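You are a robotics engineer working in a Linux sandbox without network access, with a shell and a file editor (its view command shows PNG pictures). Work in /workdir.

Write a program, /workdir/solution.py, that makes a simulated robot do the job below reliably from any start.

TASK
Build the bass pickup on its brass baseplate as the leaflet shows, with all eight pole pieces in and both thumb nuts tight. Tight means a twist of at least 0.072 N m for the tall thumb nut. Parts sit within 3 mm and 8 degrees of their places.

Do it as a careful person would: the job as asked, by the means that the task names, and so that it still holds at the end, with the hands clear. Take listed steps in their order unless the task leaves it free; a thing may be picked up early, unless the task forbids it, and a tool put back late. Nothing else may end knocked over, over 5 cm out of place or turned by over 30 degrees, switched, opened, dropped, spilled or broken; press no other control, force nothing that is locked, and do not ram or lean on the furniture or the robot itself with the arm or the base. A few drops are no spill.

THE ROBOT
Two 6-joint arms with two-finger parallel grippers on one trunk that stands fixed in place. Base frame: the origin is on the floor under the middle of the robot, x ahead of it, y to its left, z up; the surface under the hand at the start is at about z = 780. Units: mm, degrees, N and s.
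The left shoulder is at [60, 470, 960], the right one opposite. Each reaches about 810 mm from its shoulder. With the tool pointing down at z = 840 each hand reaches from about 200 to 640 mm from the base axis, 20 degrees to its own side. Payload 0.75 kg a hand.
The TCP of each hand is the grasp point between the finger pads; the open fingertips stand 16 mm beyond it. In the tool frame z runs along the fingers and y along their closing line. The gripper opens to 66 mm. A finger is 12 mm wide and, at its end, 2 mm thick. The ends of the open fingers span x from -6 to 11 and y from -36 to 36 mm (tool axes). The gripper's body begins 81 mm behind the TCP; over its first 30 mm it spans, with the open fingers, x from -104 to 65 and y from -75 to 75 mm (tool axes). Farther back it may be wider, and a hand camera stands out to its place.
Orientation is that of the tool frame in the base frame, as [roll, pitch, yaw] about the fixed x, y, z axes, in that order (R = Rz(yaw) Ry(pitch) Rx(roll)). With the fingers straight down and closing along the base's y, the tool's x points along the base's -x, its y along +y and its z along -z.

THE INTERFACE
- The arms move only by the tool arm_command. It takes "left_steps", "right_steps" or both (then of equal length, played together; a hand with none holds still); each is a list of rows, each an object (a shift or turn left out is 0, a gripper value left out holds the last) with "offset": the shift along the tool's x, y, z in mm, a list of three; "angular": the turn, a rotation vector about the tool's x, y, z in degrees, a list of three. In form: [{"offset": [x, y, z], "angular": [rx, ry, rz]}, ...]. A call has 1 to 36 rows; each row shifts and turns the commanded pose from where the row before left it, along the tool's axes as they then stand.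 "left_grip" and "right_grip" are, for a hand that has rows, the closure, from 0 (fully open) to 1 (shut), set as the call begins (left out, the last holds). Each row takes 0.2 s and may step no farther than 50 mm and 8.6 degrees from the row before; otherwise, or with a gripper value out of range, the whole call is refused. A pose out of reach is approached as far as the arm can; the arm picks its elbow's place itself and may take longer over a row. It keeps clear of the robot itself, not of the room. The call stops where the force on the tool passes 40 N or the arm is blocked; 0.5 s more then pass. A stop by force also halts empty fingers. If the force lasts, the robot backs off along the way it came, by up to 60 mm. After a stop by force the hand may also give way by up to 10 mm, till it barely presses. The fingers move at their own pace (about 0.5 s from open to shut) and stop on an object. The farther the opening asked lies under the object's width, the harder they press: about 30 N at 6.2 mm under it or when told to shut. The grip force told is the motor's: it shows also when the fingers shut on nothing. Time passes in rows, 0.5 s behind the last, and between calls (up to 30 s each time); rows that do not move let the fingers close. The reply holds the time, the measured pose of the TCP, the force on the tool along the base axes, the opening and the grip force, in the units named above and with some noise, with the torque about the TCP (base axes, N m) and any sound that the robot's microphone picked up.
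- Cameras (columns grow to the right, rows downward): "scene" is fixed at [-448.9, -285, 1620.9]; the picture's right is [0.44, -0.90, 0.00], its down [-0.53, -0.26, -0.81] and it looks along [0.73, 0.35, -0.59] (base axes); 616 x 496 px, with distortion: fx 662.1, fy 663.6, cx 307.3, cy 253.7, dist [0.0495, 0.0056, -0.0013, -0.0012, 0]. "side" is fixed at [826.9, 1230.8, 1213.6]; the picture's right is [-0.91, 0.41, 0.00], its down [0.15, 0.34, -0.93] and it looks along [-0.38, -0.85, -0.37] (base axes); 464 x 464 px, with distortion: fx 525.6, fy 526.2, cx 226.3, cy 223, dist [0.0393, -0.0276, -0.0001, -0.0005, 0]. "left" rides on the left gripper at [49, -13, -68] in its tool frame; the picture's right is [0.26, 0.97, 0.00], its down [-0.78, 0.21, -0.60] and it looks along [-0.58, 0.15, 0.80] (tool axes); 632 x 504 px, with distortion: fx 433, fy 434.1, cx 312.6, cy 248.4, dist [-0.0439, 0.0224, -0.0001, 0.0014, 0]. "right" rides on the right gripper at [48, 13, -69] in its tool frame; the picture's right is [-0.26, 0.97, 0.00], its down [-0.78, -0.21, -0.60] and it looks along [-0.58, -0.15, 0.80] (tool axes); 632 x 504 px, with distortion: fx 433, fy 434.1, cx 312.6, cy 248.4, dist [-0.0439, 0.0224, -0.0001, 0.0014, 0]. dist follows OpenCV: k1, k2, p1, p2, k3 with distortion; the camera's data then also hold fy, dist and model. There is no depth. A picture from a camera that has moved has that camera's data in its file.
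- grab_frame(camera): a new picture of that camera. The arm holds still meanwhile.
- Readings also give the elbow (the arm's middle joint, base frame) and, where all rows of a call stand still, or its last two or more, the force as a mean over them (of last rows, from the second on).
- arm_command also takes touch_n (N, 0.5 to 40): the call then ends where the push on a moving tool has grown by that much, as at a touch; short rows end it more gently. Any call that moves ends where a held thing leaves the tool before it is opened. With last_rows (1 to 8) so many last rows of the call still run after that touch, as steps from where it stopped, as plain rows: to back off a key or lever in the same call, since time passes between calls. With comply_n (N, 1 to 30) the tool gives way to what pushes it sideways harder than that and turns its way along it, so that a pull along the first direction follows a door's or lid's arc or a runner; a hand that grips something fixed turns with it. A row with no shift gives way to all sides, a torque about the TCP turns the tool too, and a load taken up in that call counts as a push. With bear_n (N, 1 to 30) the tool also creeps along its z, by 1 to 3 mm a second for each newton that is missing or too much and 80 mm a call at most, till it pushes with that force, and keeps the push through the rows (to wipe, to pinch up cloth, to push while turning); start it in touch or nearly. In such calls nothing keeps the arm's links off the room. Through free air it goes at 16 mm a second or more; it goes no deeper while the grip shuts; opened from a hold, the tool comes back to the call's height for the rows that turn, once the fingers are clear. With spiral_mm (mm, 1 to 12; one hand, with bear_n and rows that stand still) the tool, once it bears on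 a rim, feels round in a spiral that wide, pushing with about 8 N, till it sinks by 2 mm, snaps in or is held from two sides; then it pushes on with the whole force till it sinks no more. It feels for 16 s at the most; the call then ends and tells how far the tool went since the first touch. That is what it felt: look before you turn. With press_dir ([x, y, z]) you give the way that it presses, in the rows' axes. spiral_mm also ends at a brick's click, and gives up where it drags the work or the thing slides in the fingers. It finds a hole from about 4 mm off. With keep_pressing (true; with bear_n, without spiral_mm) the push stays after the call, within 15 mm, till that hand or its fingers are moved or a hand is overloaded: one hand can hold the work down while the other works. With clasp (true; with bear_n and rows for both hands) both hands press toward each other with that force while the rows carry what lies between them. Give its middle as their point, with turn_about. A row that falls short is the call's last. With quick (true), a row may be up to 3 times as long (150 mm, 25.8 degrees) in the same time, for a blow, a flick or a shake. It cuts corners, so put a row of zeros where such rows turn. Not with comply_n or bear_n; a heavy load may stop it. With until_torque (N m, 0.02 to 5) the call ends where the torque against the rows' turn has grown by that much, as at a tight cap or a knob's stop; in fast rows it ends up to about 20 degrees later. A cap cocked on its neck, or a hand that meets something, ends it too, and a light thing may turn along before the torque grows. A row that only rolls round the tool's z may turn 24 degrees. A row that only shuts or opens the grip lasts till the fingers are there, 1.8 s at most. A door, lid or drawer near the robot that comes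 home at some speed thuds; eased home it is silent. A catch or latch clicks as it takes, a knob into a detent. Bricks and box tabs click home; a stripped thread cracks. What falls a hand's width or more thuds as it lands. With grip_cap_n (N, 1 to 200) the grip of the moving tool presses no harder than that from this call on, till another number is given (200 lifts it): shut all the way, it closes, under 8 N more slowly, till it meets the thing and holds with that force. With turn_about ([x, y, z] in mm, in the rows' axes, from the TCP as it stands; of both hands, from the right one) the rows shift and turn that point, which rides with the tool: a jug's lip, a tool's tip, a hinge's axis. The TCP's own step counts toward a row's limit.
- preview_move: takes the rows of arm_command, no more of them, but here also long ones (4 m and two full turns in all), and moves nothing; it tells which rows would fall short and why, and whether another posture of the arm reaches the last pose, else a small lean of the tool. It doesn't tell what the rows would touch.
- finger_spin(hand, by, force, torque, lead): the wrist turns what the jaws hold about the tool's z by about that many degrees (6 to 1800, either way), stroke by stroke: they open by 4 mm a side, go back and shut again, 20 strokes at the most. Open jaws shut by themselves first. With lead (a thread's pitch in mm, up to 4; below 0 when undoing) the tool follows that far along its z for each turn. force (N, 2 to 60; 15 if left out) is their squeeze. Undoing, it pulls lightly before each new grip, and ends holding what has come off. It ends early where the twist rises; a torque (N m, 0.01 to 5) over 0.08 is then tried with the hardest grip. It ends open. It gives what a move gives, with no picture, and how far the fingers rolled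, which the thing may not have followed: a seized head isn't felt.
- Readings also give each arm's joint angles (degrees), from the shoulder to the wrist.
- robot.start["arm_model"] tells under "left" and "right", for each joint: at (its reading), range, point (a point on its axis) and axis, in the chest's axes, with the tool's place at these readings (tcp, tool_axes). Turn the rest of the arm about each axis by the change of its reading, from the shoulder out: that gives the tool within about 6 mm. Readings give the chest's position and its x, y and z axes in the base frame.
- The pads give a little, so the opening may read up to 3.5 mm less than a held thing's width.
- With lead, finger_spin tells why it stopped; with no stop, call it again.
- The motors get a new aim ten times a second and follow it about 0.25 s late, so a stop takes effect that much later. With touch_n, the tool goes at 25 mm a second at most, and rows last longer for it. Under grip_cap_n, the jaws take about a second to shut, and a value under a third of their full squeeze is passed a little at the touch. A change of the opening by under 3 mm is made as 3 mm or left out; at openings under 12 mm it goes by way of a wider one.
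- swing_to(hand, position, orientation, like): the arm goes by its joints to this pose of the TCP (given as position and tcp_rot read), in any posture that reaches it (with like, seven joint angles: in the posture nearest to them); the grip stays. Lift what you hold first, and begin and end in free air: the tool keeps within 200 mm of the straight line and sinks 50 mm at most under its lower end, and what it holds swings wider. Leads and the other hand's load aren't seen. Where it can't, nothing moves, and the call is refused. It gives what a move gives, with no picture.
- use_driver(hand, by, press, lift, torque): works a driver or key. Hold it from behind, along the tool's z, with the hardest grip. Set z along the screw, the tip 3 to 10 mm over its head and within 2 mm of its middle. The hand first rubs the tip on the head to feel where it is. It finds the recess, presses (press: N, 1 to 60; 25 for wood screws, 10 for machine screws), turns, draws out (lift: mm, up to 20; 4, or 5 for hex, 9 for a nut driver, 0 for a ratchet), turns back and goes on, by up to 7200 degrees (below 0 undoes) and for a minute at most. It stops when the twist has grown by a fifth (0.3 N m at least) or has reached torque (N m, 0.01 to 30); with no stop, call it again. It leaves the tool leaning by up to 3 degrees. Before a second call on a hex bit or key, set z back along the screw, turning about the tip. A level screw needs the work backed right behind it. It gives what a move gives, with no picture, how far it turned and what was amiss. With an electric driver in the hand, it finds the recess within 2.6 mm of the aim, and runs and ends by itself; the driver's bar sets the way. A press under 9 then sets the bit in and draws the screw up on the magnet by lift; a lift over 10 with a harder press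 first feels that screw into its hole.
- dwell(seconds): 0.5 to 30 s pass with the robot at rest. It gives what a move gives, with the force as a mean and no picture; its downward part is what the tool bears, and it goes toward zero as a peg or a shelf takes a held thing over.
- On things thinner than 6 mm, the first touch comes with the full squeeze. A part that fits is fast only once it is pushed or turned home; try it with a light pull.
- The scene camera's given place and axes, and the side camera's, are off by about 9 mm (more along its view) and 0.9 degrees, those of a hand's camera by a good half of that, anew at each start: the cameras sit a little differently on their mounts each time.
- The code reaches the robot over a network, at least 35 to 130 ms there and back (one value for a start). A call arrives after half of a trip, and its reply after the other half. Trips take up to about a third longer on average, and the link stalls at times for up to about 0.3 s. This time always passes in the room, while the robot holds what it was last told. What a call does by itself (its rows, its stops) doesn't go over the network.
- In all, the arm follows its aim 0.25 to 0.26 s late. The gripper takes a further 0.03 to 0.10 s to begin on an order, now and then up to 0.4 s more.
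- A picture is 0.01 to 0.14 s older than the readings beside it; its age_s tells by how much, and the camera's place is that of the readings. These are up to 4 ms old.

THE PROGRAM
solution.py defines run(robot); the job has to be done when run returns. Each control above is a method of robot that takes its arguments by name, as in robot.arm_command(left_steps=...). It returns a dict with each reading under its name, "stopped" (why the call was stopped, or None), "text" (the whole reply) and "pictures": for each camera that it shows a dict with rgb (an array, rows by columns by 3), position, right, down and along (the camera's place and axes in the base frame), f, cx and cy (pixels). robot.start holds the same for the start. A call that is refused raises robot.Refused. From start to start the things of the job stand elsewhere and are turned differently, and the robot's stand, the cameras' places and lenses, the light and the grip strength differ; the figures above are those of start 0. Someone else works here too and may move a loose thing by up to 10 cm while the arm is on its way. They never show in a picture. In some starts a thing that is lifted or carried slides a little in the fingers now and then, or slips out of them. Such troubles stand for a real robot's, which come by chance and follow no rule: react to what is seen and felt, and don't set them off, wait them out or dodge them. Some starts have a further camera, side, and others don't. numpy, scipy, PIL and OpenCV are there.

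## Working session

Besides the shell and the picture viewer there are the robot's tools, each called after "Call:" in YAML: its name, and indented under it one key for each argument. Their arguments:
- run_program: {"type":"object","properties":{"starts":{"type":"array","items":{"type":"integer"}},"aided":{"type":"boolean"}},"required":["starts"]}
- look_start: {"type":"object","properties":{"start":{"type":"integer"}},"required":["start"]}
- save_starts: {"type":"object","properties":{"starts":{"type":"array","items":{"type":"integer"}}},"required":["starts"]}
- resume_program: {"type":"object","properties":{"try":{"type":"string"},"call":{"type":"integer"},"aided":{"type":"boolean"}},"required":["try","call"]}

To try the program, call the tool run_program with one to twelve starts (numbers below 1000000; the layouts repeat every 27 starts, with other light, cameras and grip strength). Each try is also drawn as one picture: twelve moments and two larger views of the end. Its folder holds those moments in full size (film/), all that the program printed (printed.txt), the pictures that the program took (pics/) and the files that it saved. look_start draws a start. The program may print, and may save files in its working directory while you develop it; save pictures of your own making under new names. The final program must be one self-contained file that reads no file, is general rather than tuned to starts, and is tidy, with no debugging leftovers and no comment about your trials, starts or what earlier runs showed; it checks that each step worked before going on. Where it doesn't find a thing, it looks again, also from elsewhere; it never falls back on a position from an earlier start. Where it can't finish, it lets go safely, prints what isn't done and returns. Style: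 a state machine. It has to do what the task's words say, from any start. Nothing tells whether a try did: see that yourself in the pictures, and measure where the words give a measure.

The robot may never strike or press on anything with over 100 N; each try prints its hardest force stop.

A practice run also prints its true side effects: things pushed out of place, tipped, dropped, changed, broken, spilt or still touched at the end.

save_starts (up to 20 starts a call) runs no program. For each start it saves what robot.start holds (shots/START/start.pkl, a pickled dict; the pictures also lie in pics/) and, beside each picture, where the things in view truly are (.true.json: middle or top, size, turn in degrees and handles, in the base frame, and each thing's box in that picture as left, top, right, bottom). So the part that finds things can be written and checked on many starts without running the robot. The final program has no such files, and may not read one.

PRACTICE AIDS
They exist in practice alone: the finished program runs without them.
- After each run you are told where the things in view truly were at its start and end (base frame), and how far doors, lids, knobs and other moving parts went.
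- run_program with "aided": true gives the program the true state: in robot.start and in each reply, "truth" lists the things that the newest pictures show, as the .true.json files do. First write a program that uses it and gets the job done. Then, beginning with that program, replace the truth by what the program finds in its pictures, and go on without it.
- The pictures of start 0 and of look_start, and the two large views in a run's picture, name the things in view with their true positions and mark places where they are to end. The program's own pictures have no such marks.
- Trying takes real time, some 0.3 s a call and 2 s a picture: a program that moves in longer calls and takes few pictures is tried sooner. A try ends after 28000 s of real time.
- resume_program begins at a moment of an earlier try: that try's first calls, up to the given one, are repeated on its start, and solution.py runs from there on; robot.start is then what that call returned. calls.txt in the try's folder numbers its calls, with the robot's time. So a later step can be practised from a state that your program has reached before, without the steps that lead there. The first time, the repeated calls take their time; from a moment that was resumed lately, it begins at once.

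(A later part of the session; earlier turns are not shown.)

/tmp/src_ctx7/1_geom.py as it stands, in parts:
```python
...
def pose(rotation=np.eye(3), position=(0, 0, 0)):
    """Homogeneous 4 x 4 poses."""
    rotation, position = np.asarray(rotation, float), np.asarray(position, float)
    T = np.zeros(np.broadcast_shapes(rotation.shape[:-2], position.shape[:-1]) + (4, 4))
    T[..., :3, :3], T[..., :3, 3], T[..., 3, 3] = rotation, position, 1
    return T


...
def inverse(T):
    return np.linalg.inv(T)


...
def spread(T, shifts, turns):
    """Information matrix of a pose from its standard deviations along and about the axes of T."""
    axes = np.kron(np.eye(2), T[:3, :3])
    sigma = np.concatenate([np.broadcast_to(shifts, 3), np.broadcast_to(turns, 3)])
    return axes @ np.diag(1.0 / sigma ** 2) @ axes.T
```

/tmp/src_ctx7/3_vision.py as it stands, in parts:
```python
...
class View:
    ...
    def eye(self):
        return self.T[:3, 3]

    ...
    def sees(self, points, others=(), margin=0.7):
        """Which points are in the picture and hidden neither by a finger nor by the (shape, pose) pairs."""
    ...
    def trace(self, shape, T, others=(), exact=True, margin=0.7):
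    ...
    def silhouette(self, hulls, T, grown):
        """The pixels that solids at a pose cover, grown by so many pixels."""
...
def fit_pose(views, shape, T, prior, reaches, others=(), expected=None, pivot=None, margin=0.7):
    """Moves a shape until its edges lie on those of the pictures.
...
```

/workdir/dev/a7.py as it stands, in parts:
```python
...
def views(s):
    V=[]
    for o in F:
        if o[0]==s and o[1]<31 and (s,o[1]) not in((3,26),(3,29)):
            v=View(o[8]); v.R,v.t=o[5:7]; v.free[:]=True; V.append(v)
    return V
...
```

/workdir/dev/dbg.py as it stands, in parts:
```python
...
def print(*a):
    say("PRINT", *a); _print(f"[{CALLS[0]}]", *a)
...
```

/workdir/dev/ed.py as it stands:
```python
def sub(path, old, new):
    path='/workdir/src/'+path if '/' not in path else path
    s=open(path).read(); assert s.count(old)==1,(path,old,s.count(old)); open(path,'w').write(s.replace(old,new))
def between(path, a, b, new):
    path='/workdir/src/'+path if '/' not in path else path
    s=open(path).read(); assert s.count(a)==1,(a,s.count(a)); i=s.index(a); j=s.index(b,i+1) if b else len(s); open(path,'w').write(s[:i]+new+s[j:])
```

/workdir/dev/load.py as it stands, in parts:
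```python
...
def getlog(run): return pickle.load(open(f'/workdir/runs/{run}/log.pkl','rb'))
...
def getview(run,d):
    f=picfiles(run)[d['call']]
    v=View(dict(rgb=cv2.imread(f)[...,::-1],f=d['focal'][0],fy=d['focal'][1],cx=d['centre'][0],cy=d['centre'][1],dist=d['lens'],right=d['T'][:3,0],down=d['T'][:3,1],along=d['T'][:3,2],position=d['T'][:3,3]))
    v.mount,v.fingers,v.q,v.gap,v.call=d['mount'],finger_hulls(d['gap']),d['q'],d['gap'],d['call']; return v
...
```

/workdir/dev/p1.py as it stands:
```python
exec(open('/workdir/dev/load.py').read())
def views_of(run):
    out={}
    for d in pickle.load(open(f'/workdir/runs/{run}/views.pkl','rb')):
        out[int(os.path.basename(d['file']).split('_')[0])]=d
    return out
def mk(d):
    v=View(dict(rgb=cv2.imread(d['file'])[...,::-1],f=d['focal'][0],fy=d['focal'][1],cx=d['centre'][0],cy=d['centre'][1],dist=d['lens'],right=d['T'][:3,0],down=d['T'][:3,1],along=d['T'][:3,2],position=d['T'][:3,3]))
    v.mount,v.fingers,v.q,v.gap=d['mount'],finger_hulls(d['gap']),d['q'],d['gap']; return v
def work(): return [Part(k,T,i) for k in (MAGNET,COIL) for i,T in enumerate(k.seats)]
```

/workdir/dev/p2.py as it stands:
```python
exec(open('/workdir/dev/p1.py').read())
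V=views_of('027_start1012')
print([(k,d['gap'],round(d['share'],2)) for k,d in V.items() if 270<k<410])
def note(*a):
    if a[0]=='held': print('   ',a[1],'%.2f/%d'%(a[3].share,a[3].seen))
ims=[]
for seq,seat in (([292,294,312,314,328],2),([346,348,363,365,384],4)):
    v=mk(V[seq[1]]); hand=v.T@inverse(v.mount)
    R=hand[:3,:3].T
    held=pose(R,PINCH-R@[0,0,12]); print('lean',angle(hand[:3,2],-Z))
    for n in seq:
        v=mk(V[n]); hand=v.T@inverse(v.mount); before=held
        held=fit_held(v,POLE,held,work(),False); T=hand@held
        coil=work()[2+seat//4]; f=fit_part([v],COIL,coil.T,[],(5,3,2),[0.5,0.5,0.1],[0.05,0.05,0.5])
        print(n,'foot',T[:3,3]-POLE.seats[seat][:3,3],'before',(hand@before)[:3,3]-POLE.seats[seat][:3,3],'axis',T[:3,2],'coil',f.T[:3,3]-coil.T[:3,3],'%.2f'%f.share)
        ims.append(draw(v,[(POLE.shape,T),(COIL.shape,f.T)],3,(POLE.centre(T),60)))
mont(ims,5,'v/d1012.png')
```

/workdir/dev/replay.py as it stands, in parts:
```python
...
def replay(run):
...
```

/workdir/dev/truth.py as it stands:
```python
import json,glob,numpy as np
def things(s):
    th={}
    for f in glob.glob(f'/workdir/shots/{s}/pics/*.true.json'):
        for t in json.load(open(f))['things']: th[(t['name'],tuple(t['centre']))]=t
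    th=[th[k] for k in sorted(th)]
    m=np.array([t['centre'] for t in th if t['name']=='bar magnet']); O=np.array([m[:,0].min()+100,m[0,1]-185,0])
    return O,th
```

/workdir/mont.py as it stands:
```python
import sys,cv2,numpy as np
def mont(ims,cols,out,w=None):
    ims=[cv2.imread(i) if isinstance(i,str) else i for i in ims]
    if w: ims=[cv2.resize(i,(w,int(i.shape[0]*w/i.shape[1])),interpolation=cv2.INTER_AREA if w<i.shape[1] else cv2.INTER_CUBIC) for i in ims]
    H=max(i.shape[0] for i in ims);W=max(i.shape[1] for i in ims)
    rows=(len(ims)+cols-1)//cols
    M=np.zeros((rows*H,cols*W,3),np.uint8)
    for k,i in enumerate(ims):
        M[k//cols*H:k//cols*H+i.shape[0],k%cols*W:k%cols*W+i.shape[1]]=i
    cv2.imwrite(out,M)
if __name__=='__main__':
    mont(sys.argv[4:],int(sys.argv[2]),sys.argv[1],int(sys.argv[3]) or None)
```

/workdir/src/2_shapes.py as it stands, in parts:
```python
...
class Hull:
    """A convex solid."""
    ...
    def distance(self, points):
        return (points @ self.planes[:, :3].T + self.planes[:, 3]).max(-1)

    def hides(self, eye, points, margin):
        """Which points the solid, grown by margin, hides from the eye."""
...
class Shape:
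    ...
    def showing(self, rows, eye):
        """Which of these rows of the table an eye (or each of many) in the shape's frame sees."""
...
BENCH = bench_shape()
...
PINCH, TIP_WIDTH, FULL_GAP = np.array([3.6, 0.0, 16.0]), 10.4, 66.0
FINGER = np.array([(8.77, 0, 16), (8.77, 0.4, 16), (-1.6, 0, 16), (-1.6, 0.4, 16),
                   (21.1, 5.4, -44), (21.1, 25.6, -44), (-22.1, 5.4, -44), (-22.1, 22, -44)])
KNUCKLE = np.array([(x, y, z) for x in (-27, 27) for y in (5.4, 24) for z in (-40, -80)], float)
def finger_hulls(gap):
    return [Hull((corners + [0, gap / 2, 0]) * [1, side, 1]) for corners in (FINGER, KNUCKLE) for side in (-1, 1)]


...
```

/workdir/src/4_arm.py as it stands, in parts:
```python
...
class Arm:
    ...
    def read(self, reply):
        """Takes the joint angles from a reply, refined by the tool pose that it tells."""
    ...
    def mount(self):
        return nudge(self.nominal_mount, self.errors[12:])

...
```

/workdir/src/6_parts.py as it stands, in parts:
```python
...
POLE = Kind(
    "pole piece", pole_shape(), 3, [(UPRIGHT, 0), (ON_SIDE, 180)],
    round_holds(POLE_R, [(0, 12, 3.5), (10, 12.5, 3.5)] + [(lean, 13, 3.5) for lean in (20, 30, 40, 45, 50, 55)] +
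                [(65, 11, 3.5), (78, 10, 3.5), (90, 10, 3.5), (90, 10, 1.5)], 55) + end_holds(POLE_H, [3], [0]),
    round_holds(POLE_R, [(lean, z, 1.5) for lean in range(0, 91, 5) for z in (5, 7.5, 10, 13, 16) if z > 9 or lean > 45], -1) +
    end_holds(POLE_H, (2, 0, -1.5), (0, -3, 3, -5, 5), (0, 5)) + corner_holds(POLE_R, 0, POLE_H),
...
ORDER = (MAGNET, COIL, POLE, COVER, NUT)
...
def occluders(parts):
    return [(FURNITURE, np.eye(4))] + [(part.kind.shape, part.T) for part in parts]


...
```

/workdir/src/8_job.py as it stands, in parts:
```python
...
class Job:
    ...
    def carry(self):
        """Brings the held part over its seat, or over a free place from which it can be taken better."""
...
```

```bash
cd /workdir && export OMP_NUM_THREADS=1; sed -i 's/; return v$/; v.arm=None; return v/' dev/p1.py; python dev/p2.py
```

```text
[(278, 21, 0.92), (280, 21, 0.81), (292, 8, 0.86), (294, 8, 0.87), (312, 8, 0), (314, 8, 0.49), (328, 8, 0), (332, 21, 0.95), (335, 21, 0.74), (346, 8, 0.9), (348, 8, 0.85), (363, 8, 0), (365, 8, 0.84), (384, 8, 0), (387, 21, 0.94), (390, 66, 0.86), (392, 66, 0.91), (394, 66, 0.98), (397, 66, 0.97), (399, 66, 0.98), (402, 66, 0.87), (404, 66, 0.98), (407, 22, 0.85)]
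lean 0.4640169628623585
    pole piece 0.00/0
292 foot [-47.85 -60.98  37.12] before [-47.85 -60.98  37.12] axis [ 0.01 -0.    1.  ] coil [0. 0. 0.] 0.00
    pole piece 0.00/0
294 foot [ 0.44 -0.39 46.64] before [ 0.44 -0.39 46.64] axis [0. 0. 1.] coil [-0.81  1.07 -0.02] 0.96
    pole piece 0.00/0
312 foot [ 0.91 -0.87 12.51] before [ 0.91 -0.87 12.51] axis [-0.01 -0.02  1.  ] coil [-0.82 -0.22 -0.03] 0.71
    pole piece 0.00/0
314 foot [ 3.06 -3.27 40.39] before [ 3.06 -3.27 40.39] axis [-0.01 -0.01  1.  ] coil [-0.83  0.17 -0.03] 0.95
    pole piece 0.00/0
328 foot [0.3  1.42 1.9 ] before [0.3  1.42 1.9 ] axis [-0.  0.  1.] coil [-0.01  0.29 -0.04] 0.74
lean 0.1779355187076182
    pole piece 0.00/0
346 foot [-75.67 -76.24  33.83] before [-75.67 -76.24  33.83] axis [ 0. -0.  1.] coil [0. 0. 0.] 0.00
    pole piece 0.00/0
348 foot [-1.16 -1.7  44.59] before [-1.16 -1.7  44.59] axis [0. 0. 1.] coil [0.16 0.19 0.02] 0.75
    pole piece 0.00/0
363 foot [-1.83 -2.05  9.39] before [-1.83 -2.05  9.39] axis [-0.01 -0.02  1.  ] coil [-0.08  0.05 -0.  ] 0.16
    pole piece 0.00/0
365 foot [-1.66 -4.09 40.2 ] before [-1.66 -4.09 40.2 ] axis [-0.01 -0.02  1.  ] coil [-0.44 -0.89 -0.01] 0.52
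    pole piece 0.00/0
384 foot [-2.49 -0.24  9.42] before [-2.49 -0.24  9.42] axis [-0.01 -0.02  1.  ] coil [-0.15 -0.73 -0.01] 0.29
```

View /workdir/v/d1012.png

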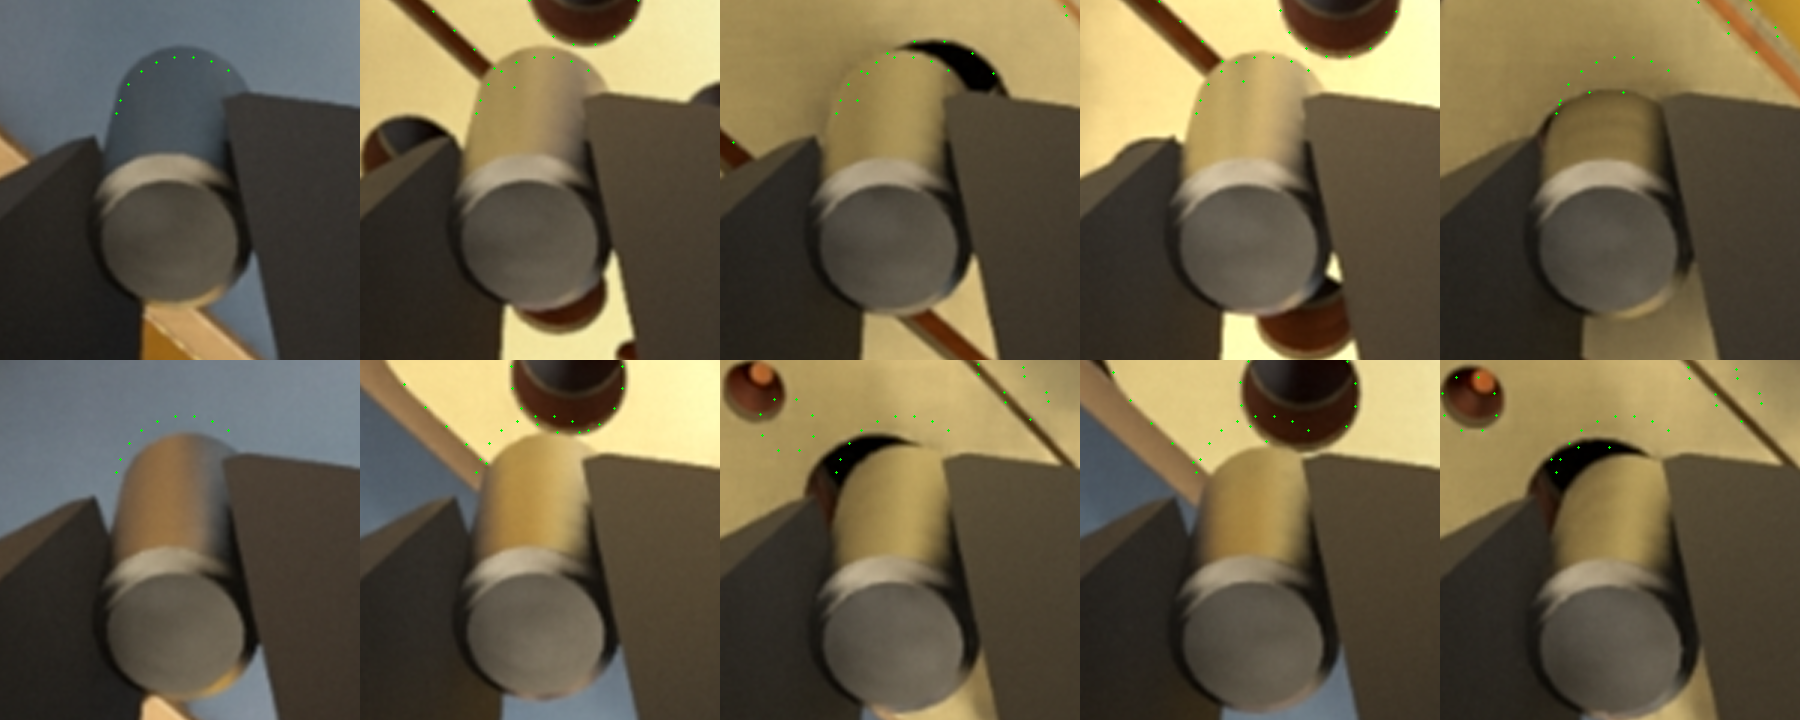

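```bash
cd /workdir && export OMP_NUM_THREADS=1; grep -h "held pole" runs/022_start79/log.txt | head -12; cat > dev/p3.py <<'E'
exec(open('/workdir/dev/p1.py').read())
V=views_of('027_start1012')
v=mk(V[294]); hand=v.T@inverse(v.mount); print(v.mount)
R=hand[:3,:3].T; held=pose(R,PINCH-R@[0,0,12]); T=hand@held
rows=POLE.shape.table; pts=carry(T,rows[:,:3])
print(len(rows), v.sees(pts).sum(), v.sees(pts,(),1.2).sum(), POLE.shape.showing(rows,carry(inverse(T),v.eye[None])[0]).sum())
print(len(v.trace(POLE.shape,T)), len(v.trace(POLE.shape,T,margin=1.2)), len(v.trace(POLE.shape,T,occluders(work())+[(BENCH,np.eye(4))],margin=1.2)))
for h in v.fingers: print(h.hides(v.mount[:3,3],carry(held,rows[:,:3]),1.2).sum(), h.distance(v.mount[:3,3][None]))
E
python dev/p3.py
```

```text
[190] 306s held pole piece [-0.51  0.24 -0.34 -0.22 -0.13  0.  ] 0.84/25 F[ 1.  -1.4 -5.5] gap 8.0 g 32.9
[192] 308s held pole piece [-0.05  0.06  0.11 -0.12 -0.13  0.  ] 0.72/25 F[-9.7  9.8 -0.3] gap 8.0 g 32.8
[215] 342s held pole piece slid [-1.78  0.55  0.18 -0.38 -0.04  0.01] 0.87/23 F[ 0.5 -1.7 -5.4] gap 8.0 g 33.3
[217] 344s held pole piece [ 0.01  0.04 -0.07 -0.07  0.08 -0.  ] 0.74/23 F[-8.6 10.9 -1.2] gap 8.0 g 33.2
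[248] 384s held pole piece [-0.63  0.13 -0.34 -0.1  -0.24 -0.  ] 0.88/24 F[ 1.5 -1.6 -5.7] gap 8.0 g 32.8
[250] 386s held pole piece [-0.05  0.08  0.05 -0.14 -0.15 -0.  ] 0.84/25 F[-3.8  3.6  1.8] gap 8.0 g 32.7
[273] 418s held pole piece [-0.92  0.39 -0.52 -0.29 -0.18  0.01] 0.72/25 F[ 1.5 -0.5 -5.8] gap 8.0 g 33.0
[275] 421s held pole piece [-0.02  0.12 -0.11  0.01 -0.11 -0.  ] 0.71/24 F[-9.9 10.6 -1. ] gap 8.0 g 32.9
[305] 457s held pole piece [-0.08  0.25 -0.24 -0.16 -0.09 -0.01] 0.88/26 F[ 2.  -1.4 -6.6] gap 8.0 g 33.2
[307] 460s held pole piece [-0.04  0.02  0.09 -0.15 -0.05 -0.  ] 0.85/26 F[-7.9  8.3 -1. ] gap 8.0 g 32.5
[330] 488s held pole piece [-0.52  0.21 -0.18 -0.09 -0.2  -0.  ] 0.80/25 F[ 2.8 -1.5 -4.5] gap 8.0 g 33.1
[332] 491s held pole piece [-0.01  0.03 -0.11 -0.04 -0.02 -0.  ] 0.88/24 F[-0.5  0.8  2.8] gap 8.0 g 33.1
[[ -0.26  -0.77  -0.58  34.1 ]
 [  0.97  -0.21  -0.15  12.98]
 [ -0.01  -0.6    0.8  -58.41]
 [  0.     0.     0.     1.  ]]
368 45 0 75
9 0 0
80 [23.57]
176 [14.41]
0 [22.38]
368 [7.1]
```

```bash
cd /workdir && export OMP_NUM_THREADS=1; cat /tmp/r1.txt; cat > dev/p4.py <<'E'
exec(open('/workdir/dev/p1.py').read())
for f in sorted(glob.glob('runs/*/views.pkl')):
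    run=f.split('/')[1]; V=views_of(run)
    for hand in ('left','right'):
        ds=[d for d in V.values() if d['hand']==hand]
        print(run,hand,*[ds[k]['mount'][:3,3].round(1) for k in (2,5,6,len(ds)//2,-1)])
E
python dev/p4.py; python - <<'E'
exec(open('/workdir/dev/load.py').read())
for run in sorted(glob.glob('/workdir/runs/02[23]_*')):
    run=os.path.basename(run)
    try: L=[e[2] for e in getlog(run) if e[0]=='view']
    except Exception as e: continue
    print(run,*[[d for d in L if d['hand']==h][-1]['mount'][:3,3].round(1) for h in('left','right')])
E
```

```text
027_start1010 98 low share 3
027_start1011 103 low share 0
027_start1010 left [ 49.4 -14.3 -76.2] [ 51.2 -16.4 -77.8] [ 51.6 -16.5 -78.5] [ 51.5 -16.3 -78.5] [ 51.5 -16.4 -78.3]
027_start1010 right [ 43.3  16.7 -66.4] [ 43.3  16.3 -64.8] [ 43.1  16.2 -64.6] [ 43.   16.4 -64.4] [ 43.1  16.5 -64.3]
027_start1011 left [ 48.6 -15.9 -68.9] [ 48.3 -15.3 -68.1] [ 48.1 -16.  -68.1] [ 48.3 -15.8 -68.3] [ 48.3 -15.8 -68.2]
027_start1011 right [ 47.6  17.9 -68.4] [ 47.3  17.3 -68.5] [ 47.3  17.3 -68.5] [ 47.4  17.4 -68.4] [ 47.4  17.4 -68.4]
027_start1012 left [ 49.8 -13.6 -69.5] [ 50.9 -13.9 -70.4] [ 50.5 -13.7 -69.4] [ 50.6 -13.5 -69.3] [ 50.5 -13.5 -69.2]
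027_start1012 right [ 34.1   9.7 -63.9] [ 34.2  12.6 -58. ] [ 34.2  13.  -58.4] [ 34.2  12.9 -58.4] [ 34.2  13.1 -58.3]
022_start54 [ 46.8 -13.  -70.5] [ 48.7  17.7 -80. ]
022_start58 [ 50.8  -8.7 -65.8] [ 48.4   4.  -57.2]
022_start68 [ 43.7 -11.3 -69.5] [ 44.5  12.3 -66.8]
022_start69 [ 54.8  -7.6 -71.3] [ 45.4  10.1 -70.2]
022_start70 [ 50.5  -9.8 -71.4] [ 55.8  17.6 -78.7]
022_start75 [ 49.1 -12.5 -72.4] [ 45.4   7.1 -66.7]
022_start77 [ 47.8  -8.3 -62.2] [ 52.7  12.4 -71.3]
022_start79 [ 53.4 -16.1 -75. ] [ 45.5  12.6 -68.2]
023_start101 [ 44.4 -17.  -72.2] [ 49.6  11.5 -68.4]
023_start102 [ 60.4 -13.1 -76.1] [ 50.3  10.8 -75.3]
023_start82 [ 46.5 -16.6 -74. ] [ 52.5  16.4 -75.4]
023_start86 [ 47.1  -9.4 -72.8] [ 45.7  13.2 -68.4]
023_start92 [ 49.3 -11.1 -68. ] [ 47.3   9.2 -74.4]
023_start93 [ 52.7 -14.2 -73.7] [ 37.3  12.8 -60.4]
023_start94 [ 51.3 -13.4 -71. ] [ 46.   16.2 -71.2]
023_start98 [ 37.9 -12.4 -64. ] [ 46.6   9.3 -75.2]
```

```bash
cd /workdir && export OMP_NUM_THREADS=1; grep -n "KNUCKLE\|finger_hulls\|OPEN_FINGERS" src/*.py; sed -n 22,62p src/5_room.py; cat > dev/p5.py <<'E'
exec(open('/workdir/dev/p1.py').read())
def outline(v,cols=((0,255,0),(0,255,0),(0,0,255),(255,0,255))):
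    im=np.clip(255*(v.rgb[...,::-1]/255.)**0.45,0,255).astype(np.uint8).copy()
    for h,c in zip(v.fingers,cols):
        m=v.silhouette([h],v.T@inverse(v.mount),0).astype(np.uint8)
        cs,_=cv2.findContours(m,cv2.RETR_LIST,cv2.CHAIN_APPROX_NONE); cv2.drawContours(im,cs,-1,c,1)
    return im
if __name__=='__main__':
    ims=[]
    V=views_of('027_start1012'); ims+=[outline(mk(V[n])) for n in (294,280,392)]
    for run,hand in (('023_start93','right'),('022_start79','right'),('023_start98','left'),('023_start102','left'),('022_start58','right'),('022_start54','right')):
        ds=[e[2] for e in getlog(run) if e[0]=='view' and e[2]['hand']==hand]
        d=min(ds[7:],key=lambda d:abs(d['gap']-8)); print(run,d['gap'],d['mount'][:3,3]); ims.append(outline(getview(run,d)))
    mont(ims,3,'v/e.png')
E
python dev/p5.py
```

```text
src/2_shapes.py:230:KNUCKLE = np.array([(x, y, z) for x in (-27, 27) for y in (5.4, 24) for z in (-40, -80)], float)
src/2_shapes.py:233:def finger_hulls(gap):
src/2_shapes.py:234:    return [Hull((corners + [0, gap / 2, 0]) * [1, side, 1]) for corners in (FINGER, KNUCKLE) for side in (-1, 1)]
src/2_shapes.py:247:OPEN_FINGERS = finger_hulls(FULL_GAP)
src/4_arm.py:166:        view.T, view.mount, view.fingers = self.cameras(q, self.errors), self.mount, OPEN_FINGERS
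src/4_arm.py:171:        view.q, view.arm, view.fingers = self.q, self, finger_hulls(self.gap)
src/5_room.py:47:                     [balls(skin(KNUCKLE, 20), 4)])
def robot_body(origin):
    """The platform that the arms stand on, and their turrets."""
    turrets = [Hull(np.vstack([at_height(circle(95, 60, y, 12), z) for z in (840, 1000)]) - origin) for y in (-470, 470)]
    return [box(-700, 195 - origin[0], -900, 900, 700, 840)] + turrets


def skin(corners, pitch):
    """Points over the faces of a solid with eight corners, listed like those of a box."""
    c = np.reshape(corners, (2, 2, 2, 3)).astype(float)
    ticks = [np.linspace(0, 1, 2 + int(np.linalg.norm(np.diff(c, axis=k), axis=-1).max() / pitch)) for k in range(3)]
    points = np.einsum("ia,jb,kc,abcd->ijkd", *[np.c_[1 - t, t] for t in ticks], c)
    outer = np.ones(points.shape[:3], bool)
    outer[1:-1, 1:-1, 1:-1] = False
    return points[outer]


def balls(points, radius):
    return np.c_[points, np.full(len(points), float(radius))]


def finger_balls():
    """One finger as balls (centre and radius), closer together near its tip."""
    tip, root = FINGER[:4] + np.outer([0, 1.3, 0, 1.3], Y), FINGER[4:]
    return np.vstack([balls(skin([tip + a * (root - tip), tip + b * (root - tip)], pitch), radius)
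                      for a, b, pitch, radius in ((0, 0.1, 2.2, 0.3), (0.14, 0.3, 3.5, 0.5), (0.4, 1, 10, 3))] +
                     [balls(skin(KNUCKLE, 20), 4)])


FINGER_BALLS = finger_balls()
BODY_BALLS = np.vstack([balls(skin(box(*extent).corners, pitch), radius) for extent, pitch, radius in (
    ((-23, 23, -75, 75, -120, -81), 14, 3), ((-104, -40, -23, 23, -140, -97), 14, 3),
    ((23, 64, -24, 24, -90, -59), 14, 3), ((-24, 24, -32, 32, -200, -120), 24, 6))])


def hand_balls(gap):
    finger = FINGER_BALLS + [0, gap / 2, 0, 0]
    return np.vstack([finger, finger * [1, -1, 1, 1], BODY_BALLS])


HAND_CORNERS = hand_balls(10)[ConvexHull(hand_balls(10)[:, :3]).vertices, :3]

023_start93 16.3 [ 37.18  12.86 -60.35]
022_start79 16.4 [ 45.48  12.74 -68.15]
023_start98 8.0 [ 37.85 -12.31 -63.89]
023_start102 8.1 [ 60.41 -13.07 -76.36]
022_start58 50.8 [ 48.31   3.74 -57.08]
022_start54 8.1 [ 48.7   17.75 -79.96]
```

View /workdir/v/e.png

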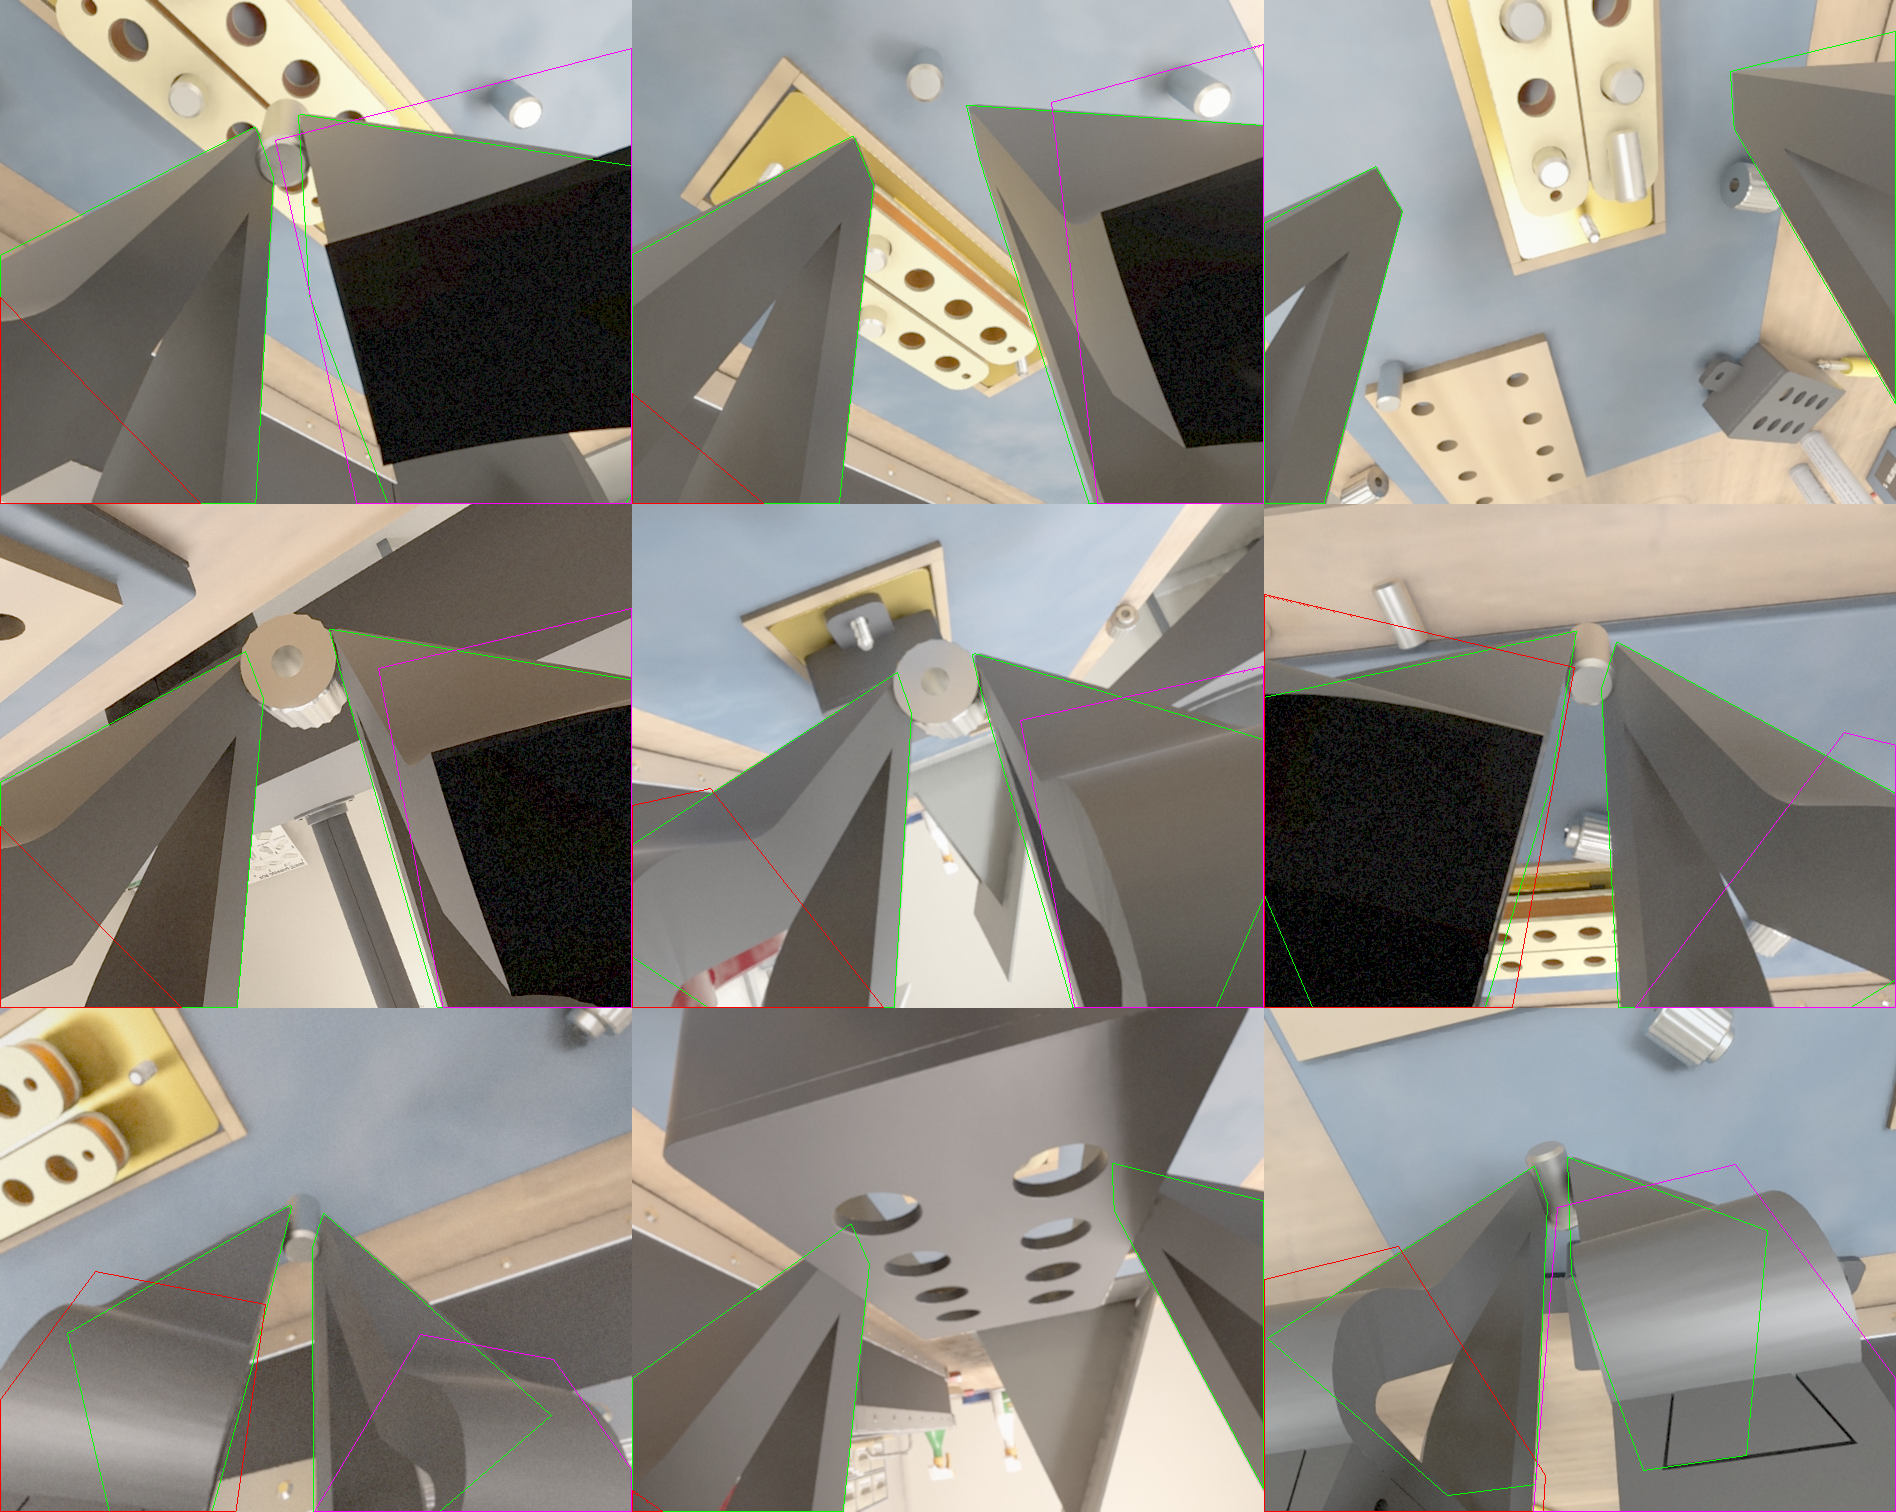

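```bash
cd /workdir && export OMP_NUM_THREADS=1
cat /tmp/r1.txt; (python dev/replay.py 024_start100{3,4,5,6,7,8,9} > /tmp/r2.txt 2>&1 &) ; python - <<'E'
exec(open('dev/ed.py').read())
sub('src/2_shapes.py','''def finger_hulls(gap):
    return [Hull((corners + [0, gap / 2, 0]) * [1, side, 1]) for corners in (FINGER, KNUCKLE) for side in (-1, 1)]
''','''def finger_hulls(gap):
    """The fingers as they hide things. They are drawn lean near the camera, where a small margin hides much."""
    lean = FINGER + np.outer([0, 0, 0, 0, 1.3, 0, 1.3, 0], Y), KNUCKLE + [0, 2.3, -6.5]
    return [Hull((corners + [0, gap / 2, 0]) * [1, side, 1]) for corners in lean for side in (-1, 1)]
''')
E
cat > dev/p6.py <<'E'
exec(open('/workdir/dev/p1.py').read())
KN={k.name:k for k in ORDER}
def old(gap): return [Hull((corners + [0, gap / 2, 0]) * [1, side, 1]) for corners in (FINGER, KNUCKLE) for side in (-1, 1)]
R=[]
def note(*a):
    if a[0]=='held': R.append(a[3])
for run in sorted(glob.glob('/workdir/runs/02[123]_*')):
    run=os.path.basename(run); L=getlog(run); rows={}
    for k,e in enumerate(L):
        if e[0]=='view': d=e[2]
        if e[0]=='held':
            kind=KN[e[2].replace(' slid','')]; v=getview(run,d); v.arm=None; key=(kind.name,d['hand'])
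            if len(rows.get(key,[]))>=5: continue
            hand=v.T@inverse(v.mount); out=[]
            for f in (old,finger_hulls):
                v.fingers=f(d['gap'])
                fit=fit_pose([v],kind.shape,hand@e[4],spread(hand,[.5,.3,.5],[.5,.4,.5]),(5,3,2),[(BENCH,np.eye(4))],pivot=carry(hand,PINCH[None])[0],margin=1.2)
                out+=[fit.seen,fit.share]; R.append(fit.T)
            rows.setdefault(key,[]).append(out+[np.linalg.norm(R[-1][:3,3]-R[-2][:3,3])])
    print(run,'|'.join(f"{k[0][:4]} {k[1][0]} %.0f/%.2f>%.0f/%.2f d%.1f"%(*np.mean(r,0)[:4],np.max(r,0)[4]) for k,r in rows.items() if k[0][0] in 'pt'),flush=True)
E
python dev/p6.py; python dev/p2.py
```

```text
027_start1010 98 low share 3
027_start1011 103 low share 0
027_start1035 128 low share 2
024_start1000 98 low share 5
024_start1001 107 low share 2
024_start1002 121 low share 7
021_start10 pole l 31/0.84>34/0.84 d0.1|pole r 40/0.85>43/0.80 d0.1|thum l 65/0.92>67/0.92 d0.0
021_start22 pole l 41/0.77>43/0.77 d0.1|pole r 35/0.81>38/0.79 d0.0|thum l 52/0.88>52/0.88 d0.0
021_start3 pole l 44/0.77>46/0.77 d0.1|pole r 23/0.80>32/0.76 d0.2|thum r 63/0.86>64/0.85 d0.1
021_start7 pole l 31/0.79>34/0.80 d0.1|thum r 74/0.81>74/0.81 d0.0|thum l 60/0.93>60/0.93 d0.0
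022_start54 pole l 25/0.76>33/0.76 d0.1|pole r 38/0.72>42/0.74 d0.3|thum l 71/0.86>72/0.86 d0.0
022_start58 pole l 31/0.79>33/0.78 d0.1|thum l 55/0.95>56/0.95 d0.0
022_start68 pole l 29/0.75>34/0.73 d0.1|pole r 37/0.81>44/0.80 d0.1|thum l 63/0.92>64/0.92 d0.0
022_start69 pole l 32/0.78>34/0.78 d0.0|pole r 54/0.83>55/0.84 d0.0|thum r 58/0.96>58/0.96 d0.0|thum l 66/0.85>66/0.85 d0.0
022_start70 pole l 32/0.79>34/0.76 d0.0|pole r 30/0.66>32/0.66 d0.1|thum r 65/0.92>69/0.89 d0.1
022_start75 pole l 31/0.78>36/0.78 d0.1|pole r 37/0.80>38/0.80 d0.0|thum l 92/0.84>95/0.82 d0.0
022_start77 pole r 33/0.79>38/0.78 d0.1|pole l 44/0.73>45/0.72 d0.1|thum r 74/0.83>74/0.83 d0.0|thum l 56/0.89>57/0.89 d0.0
022_start79 pole l 24/0.83>28/0.80 d0.0|thum r 58/0.89>60/0.89 d0.0|thum l 75/0.86>76/0.86 d0.0
023_start101 pole l 14/0.86>25/0.76 d0.2|pole r 52/0.79>54/0.80 d0.0|thum l 66/0.88>72/0.89 d0.1
023_start102 pole l 35/0.70>38/0.70 d0.1|pole r 34/0.75>37/0.75 d0.0|thum l 60/0.90>60/0.90 d0.0
023_start82 
023_start86 pole l 32/0.79>34/0.77 d0.1|pole r 38/0.81>45/0.82 d0.1|thum l 49/0.95>49/0.95 d0.0|thum r 83/0.79>84/0.81 d0.1
023_start92 pole l 30/0.74>33/0.73 d0.1|pole r 46/0.88>46/0.88 d0.0|thum r 74/0.85>74/0.84 d0.0|thum l 79/0.82>79/0.82 d0.0
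023_start93 pole l 27/0.83>29/0.82 d0.1|thum r 57/0.97>58/0.98 d0.0|thum l 67/0.92>68/0.92 d0.0
023_start94 pole r 16/0.82>26/0.80 d0.2|thum r 67/0.76>70/0.75 d0.1
023_start98 pole l 13/0.89>32/0.74 d0.4|pole r 32/0.71>33/0.71 d0.1|thum r 76/0.91>77/0.91 d0.1|thum l 105/0.79>106/0.77 d0.0
[(278, 21, 0.92), (280, 21, 0.81), (292, 8, 0.86), (294, 8, 0.87), (312, 8, 0), (314, 8, 0.49), (328, 8, 0), (332, 21, 0.95), (335, 21, 0.74), (346, 8, 0.9), (348, 8, 0.85), (363, 8, 0), (365, 8, 0.84), (384, 8, 0), (387, 21, 0.94), (390, 66, 0.86), (392, 66, 0.91), (394, 66, 0.98), (397, 66, 0.97), (399, 66, 0.98), (402, 66, 0.87), (404, 66, 0.98), (407, 22, 0.85)]
lean 0.4640169628623585
    pole piece 0.75/24
292 foot [-48.16 -61.51  36.83] before [-47.85 -60.98  37.12] axis [0.01 0.   1.  ] coil [-0.18  0.37  0.  ] 0.76
    pole piece 0.83/24
294 foot [ 0.15 -0.91 46.3 ] before [ 0.13 -0.91 46.34] axis [-0.  0.  1.] coil [-0.82  1.08 -0.02] 0.93
    pole piece 0.70/23
312 foot [ 0.83 -1.31 12.38] before [ 0.62 -1.39 12.17] axis [-0.01 -0.02  1.  ] coil [-0.8  -0.25 -0.03] 0.62
    pole piece 0.83/23
314 foot [ 3.02 -3.66 40.35] before [ 2.98 -3.71 40.26] axis [-0.01 -0.02  1.  ] coil [-0.83  0.17 -0.03] 0.92
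    pole piece 0.64/14
328 foot [0.29 1.08 1.91] before [0.26 1.03 1.86] axis [-0. -0.  1.] coil [-0.03  0.31 -0.07] 0.73
lean 0.1779355187076182
    pole piece slid 0.83/23
346 foot [-75.42 -75.58  35.39] before [-75.67 -76.24  33.83] axis [-0.   -0.01  1.  ] coil [0.38 0.32 0.04] 0.98
    pole piece 0.83/24
348 foot [-0.94 -1.06 46.13] before [-0.93 -1.05 46.15] axis [-0.01 -0.    1.  ] coil [0.18 0.19 0.02] 0.73
    pole piece 0.75/16
363 foot [-1.32 -1.24 11.19] before [-1.63 -1.43 10.94] axis [-0.01 -0.02  1.  ] coil [-0.33 -0.34 -0.02] 0.22
    pole piece 0.62/21
365 foot [-0.87 -2.95 42.07] before [-1.14 -3.28 42.  ] axis [-0.02 -0.02  1.  ] coil [-0.21 -0.88 -0.01] 0.47
    pole piece 0.53/15
384 foot [-1.61  0.63 11.35] before [-1.7   0.89 11.29] axis [-0.02 -0.03  1.  ] coil [-0.01 -0.77 -0.  ] 0.35
```

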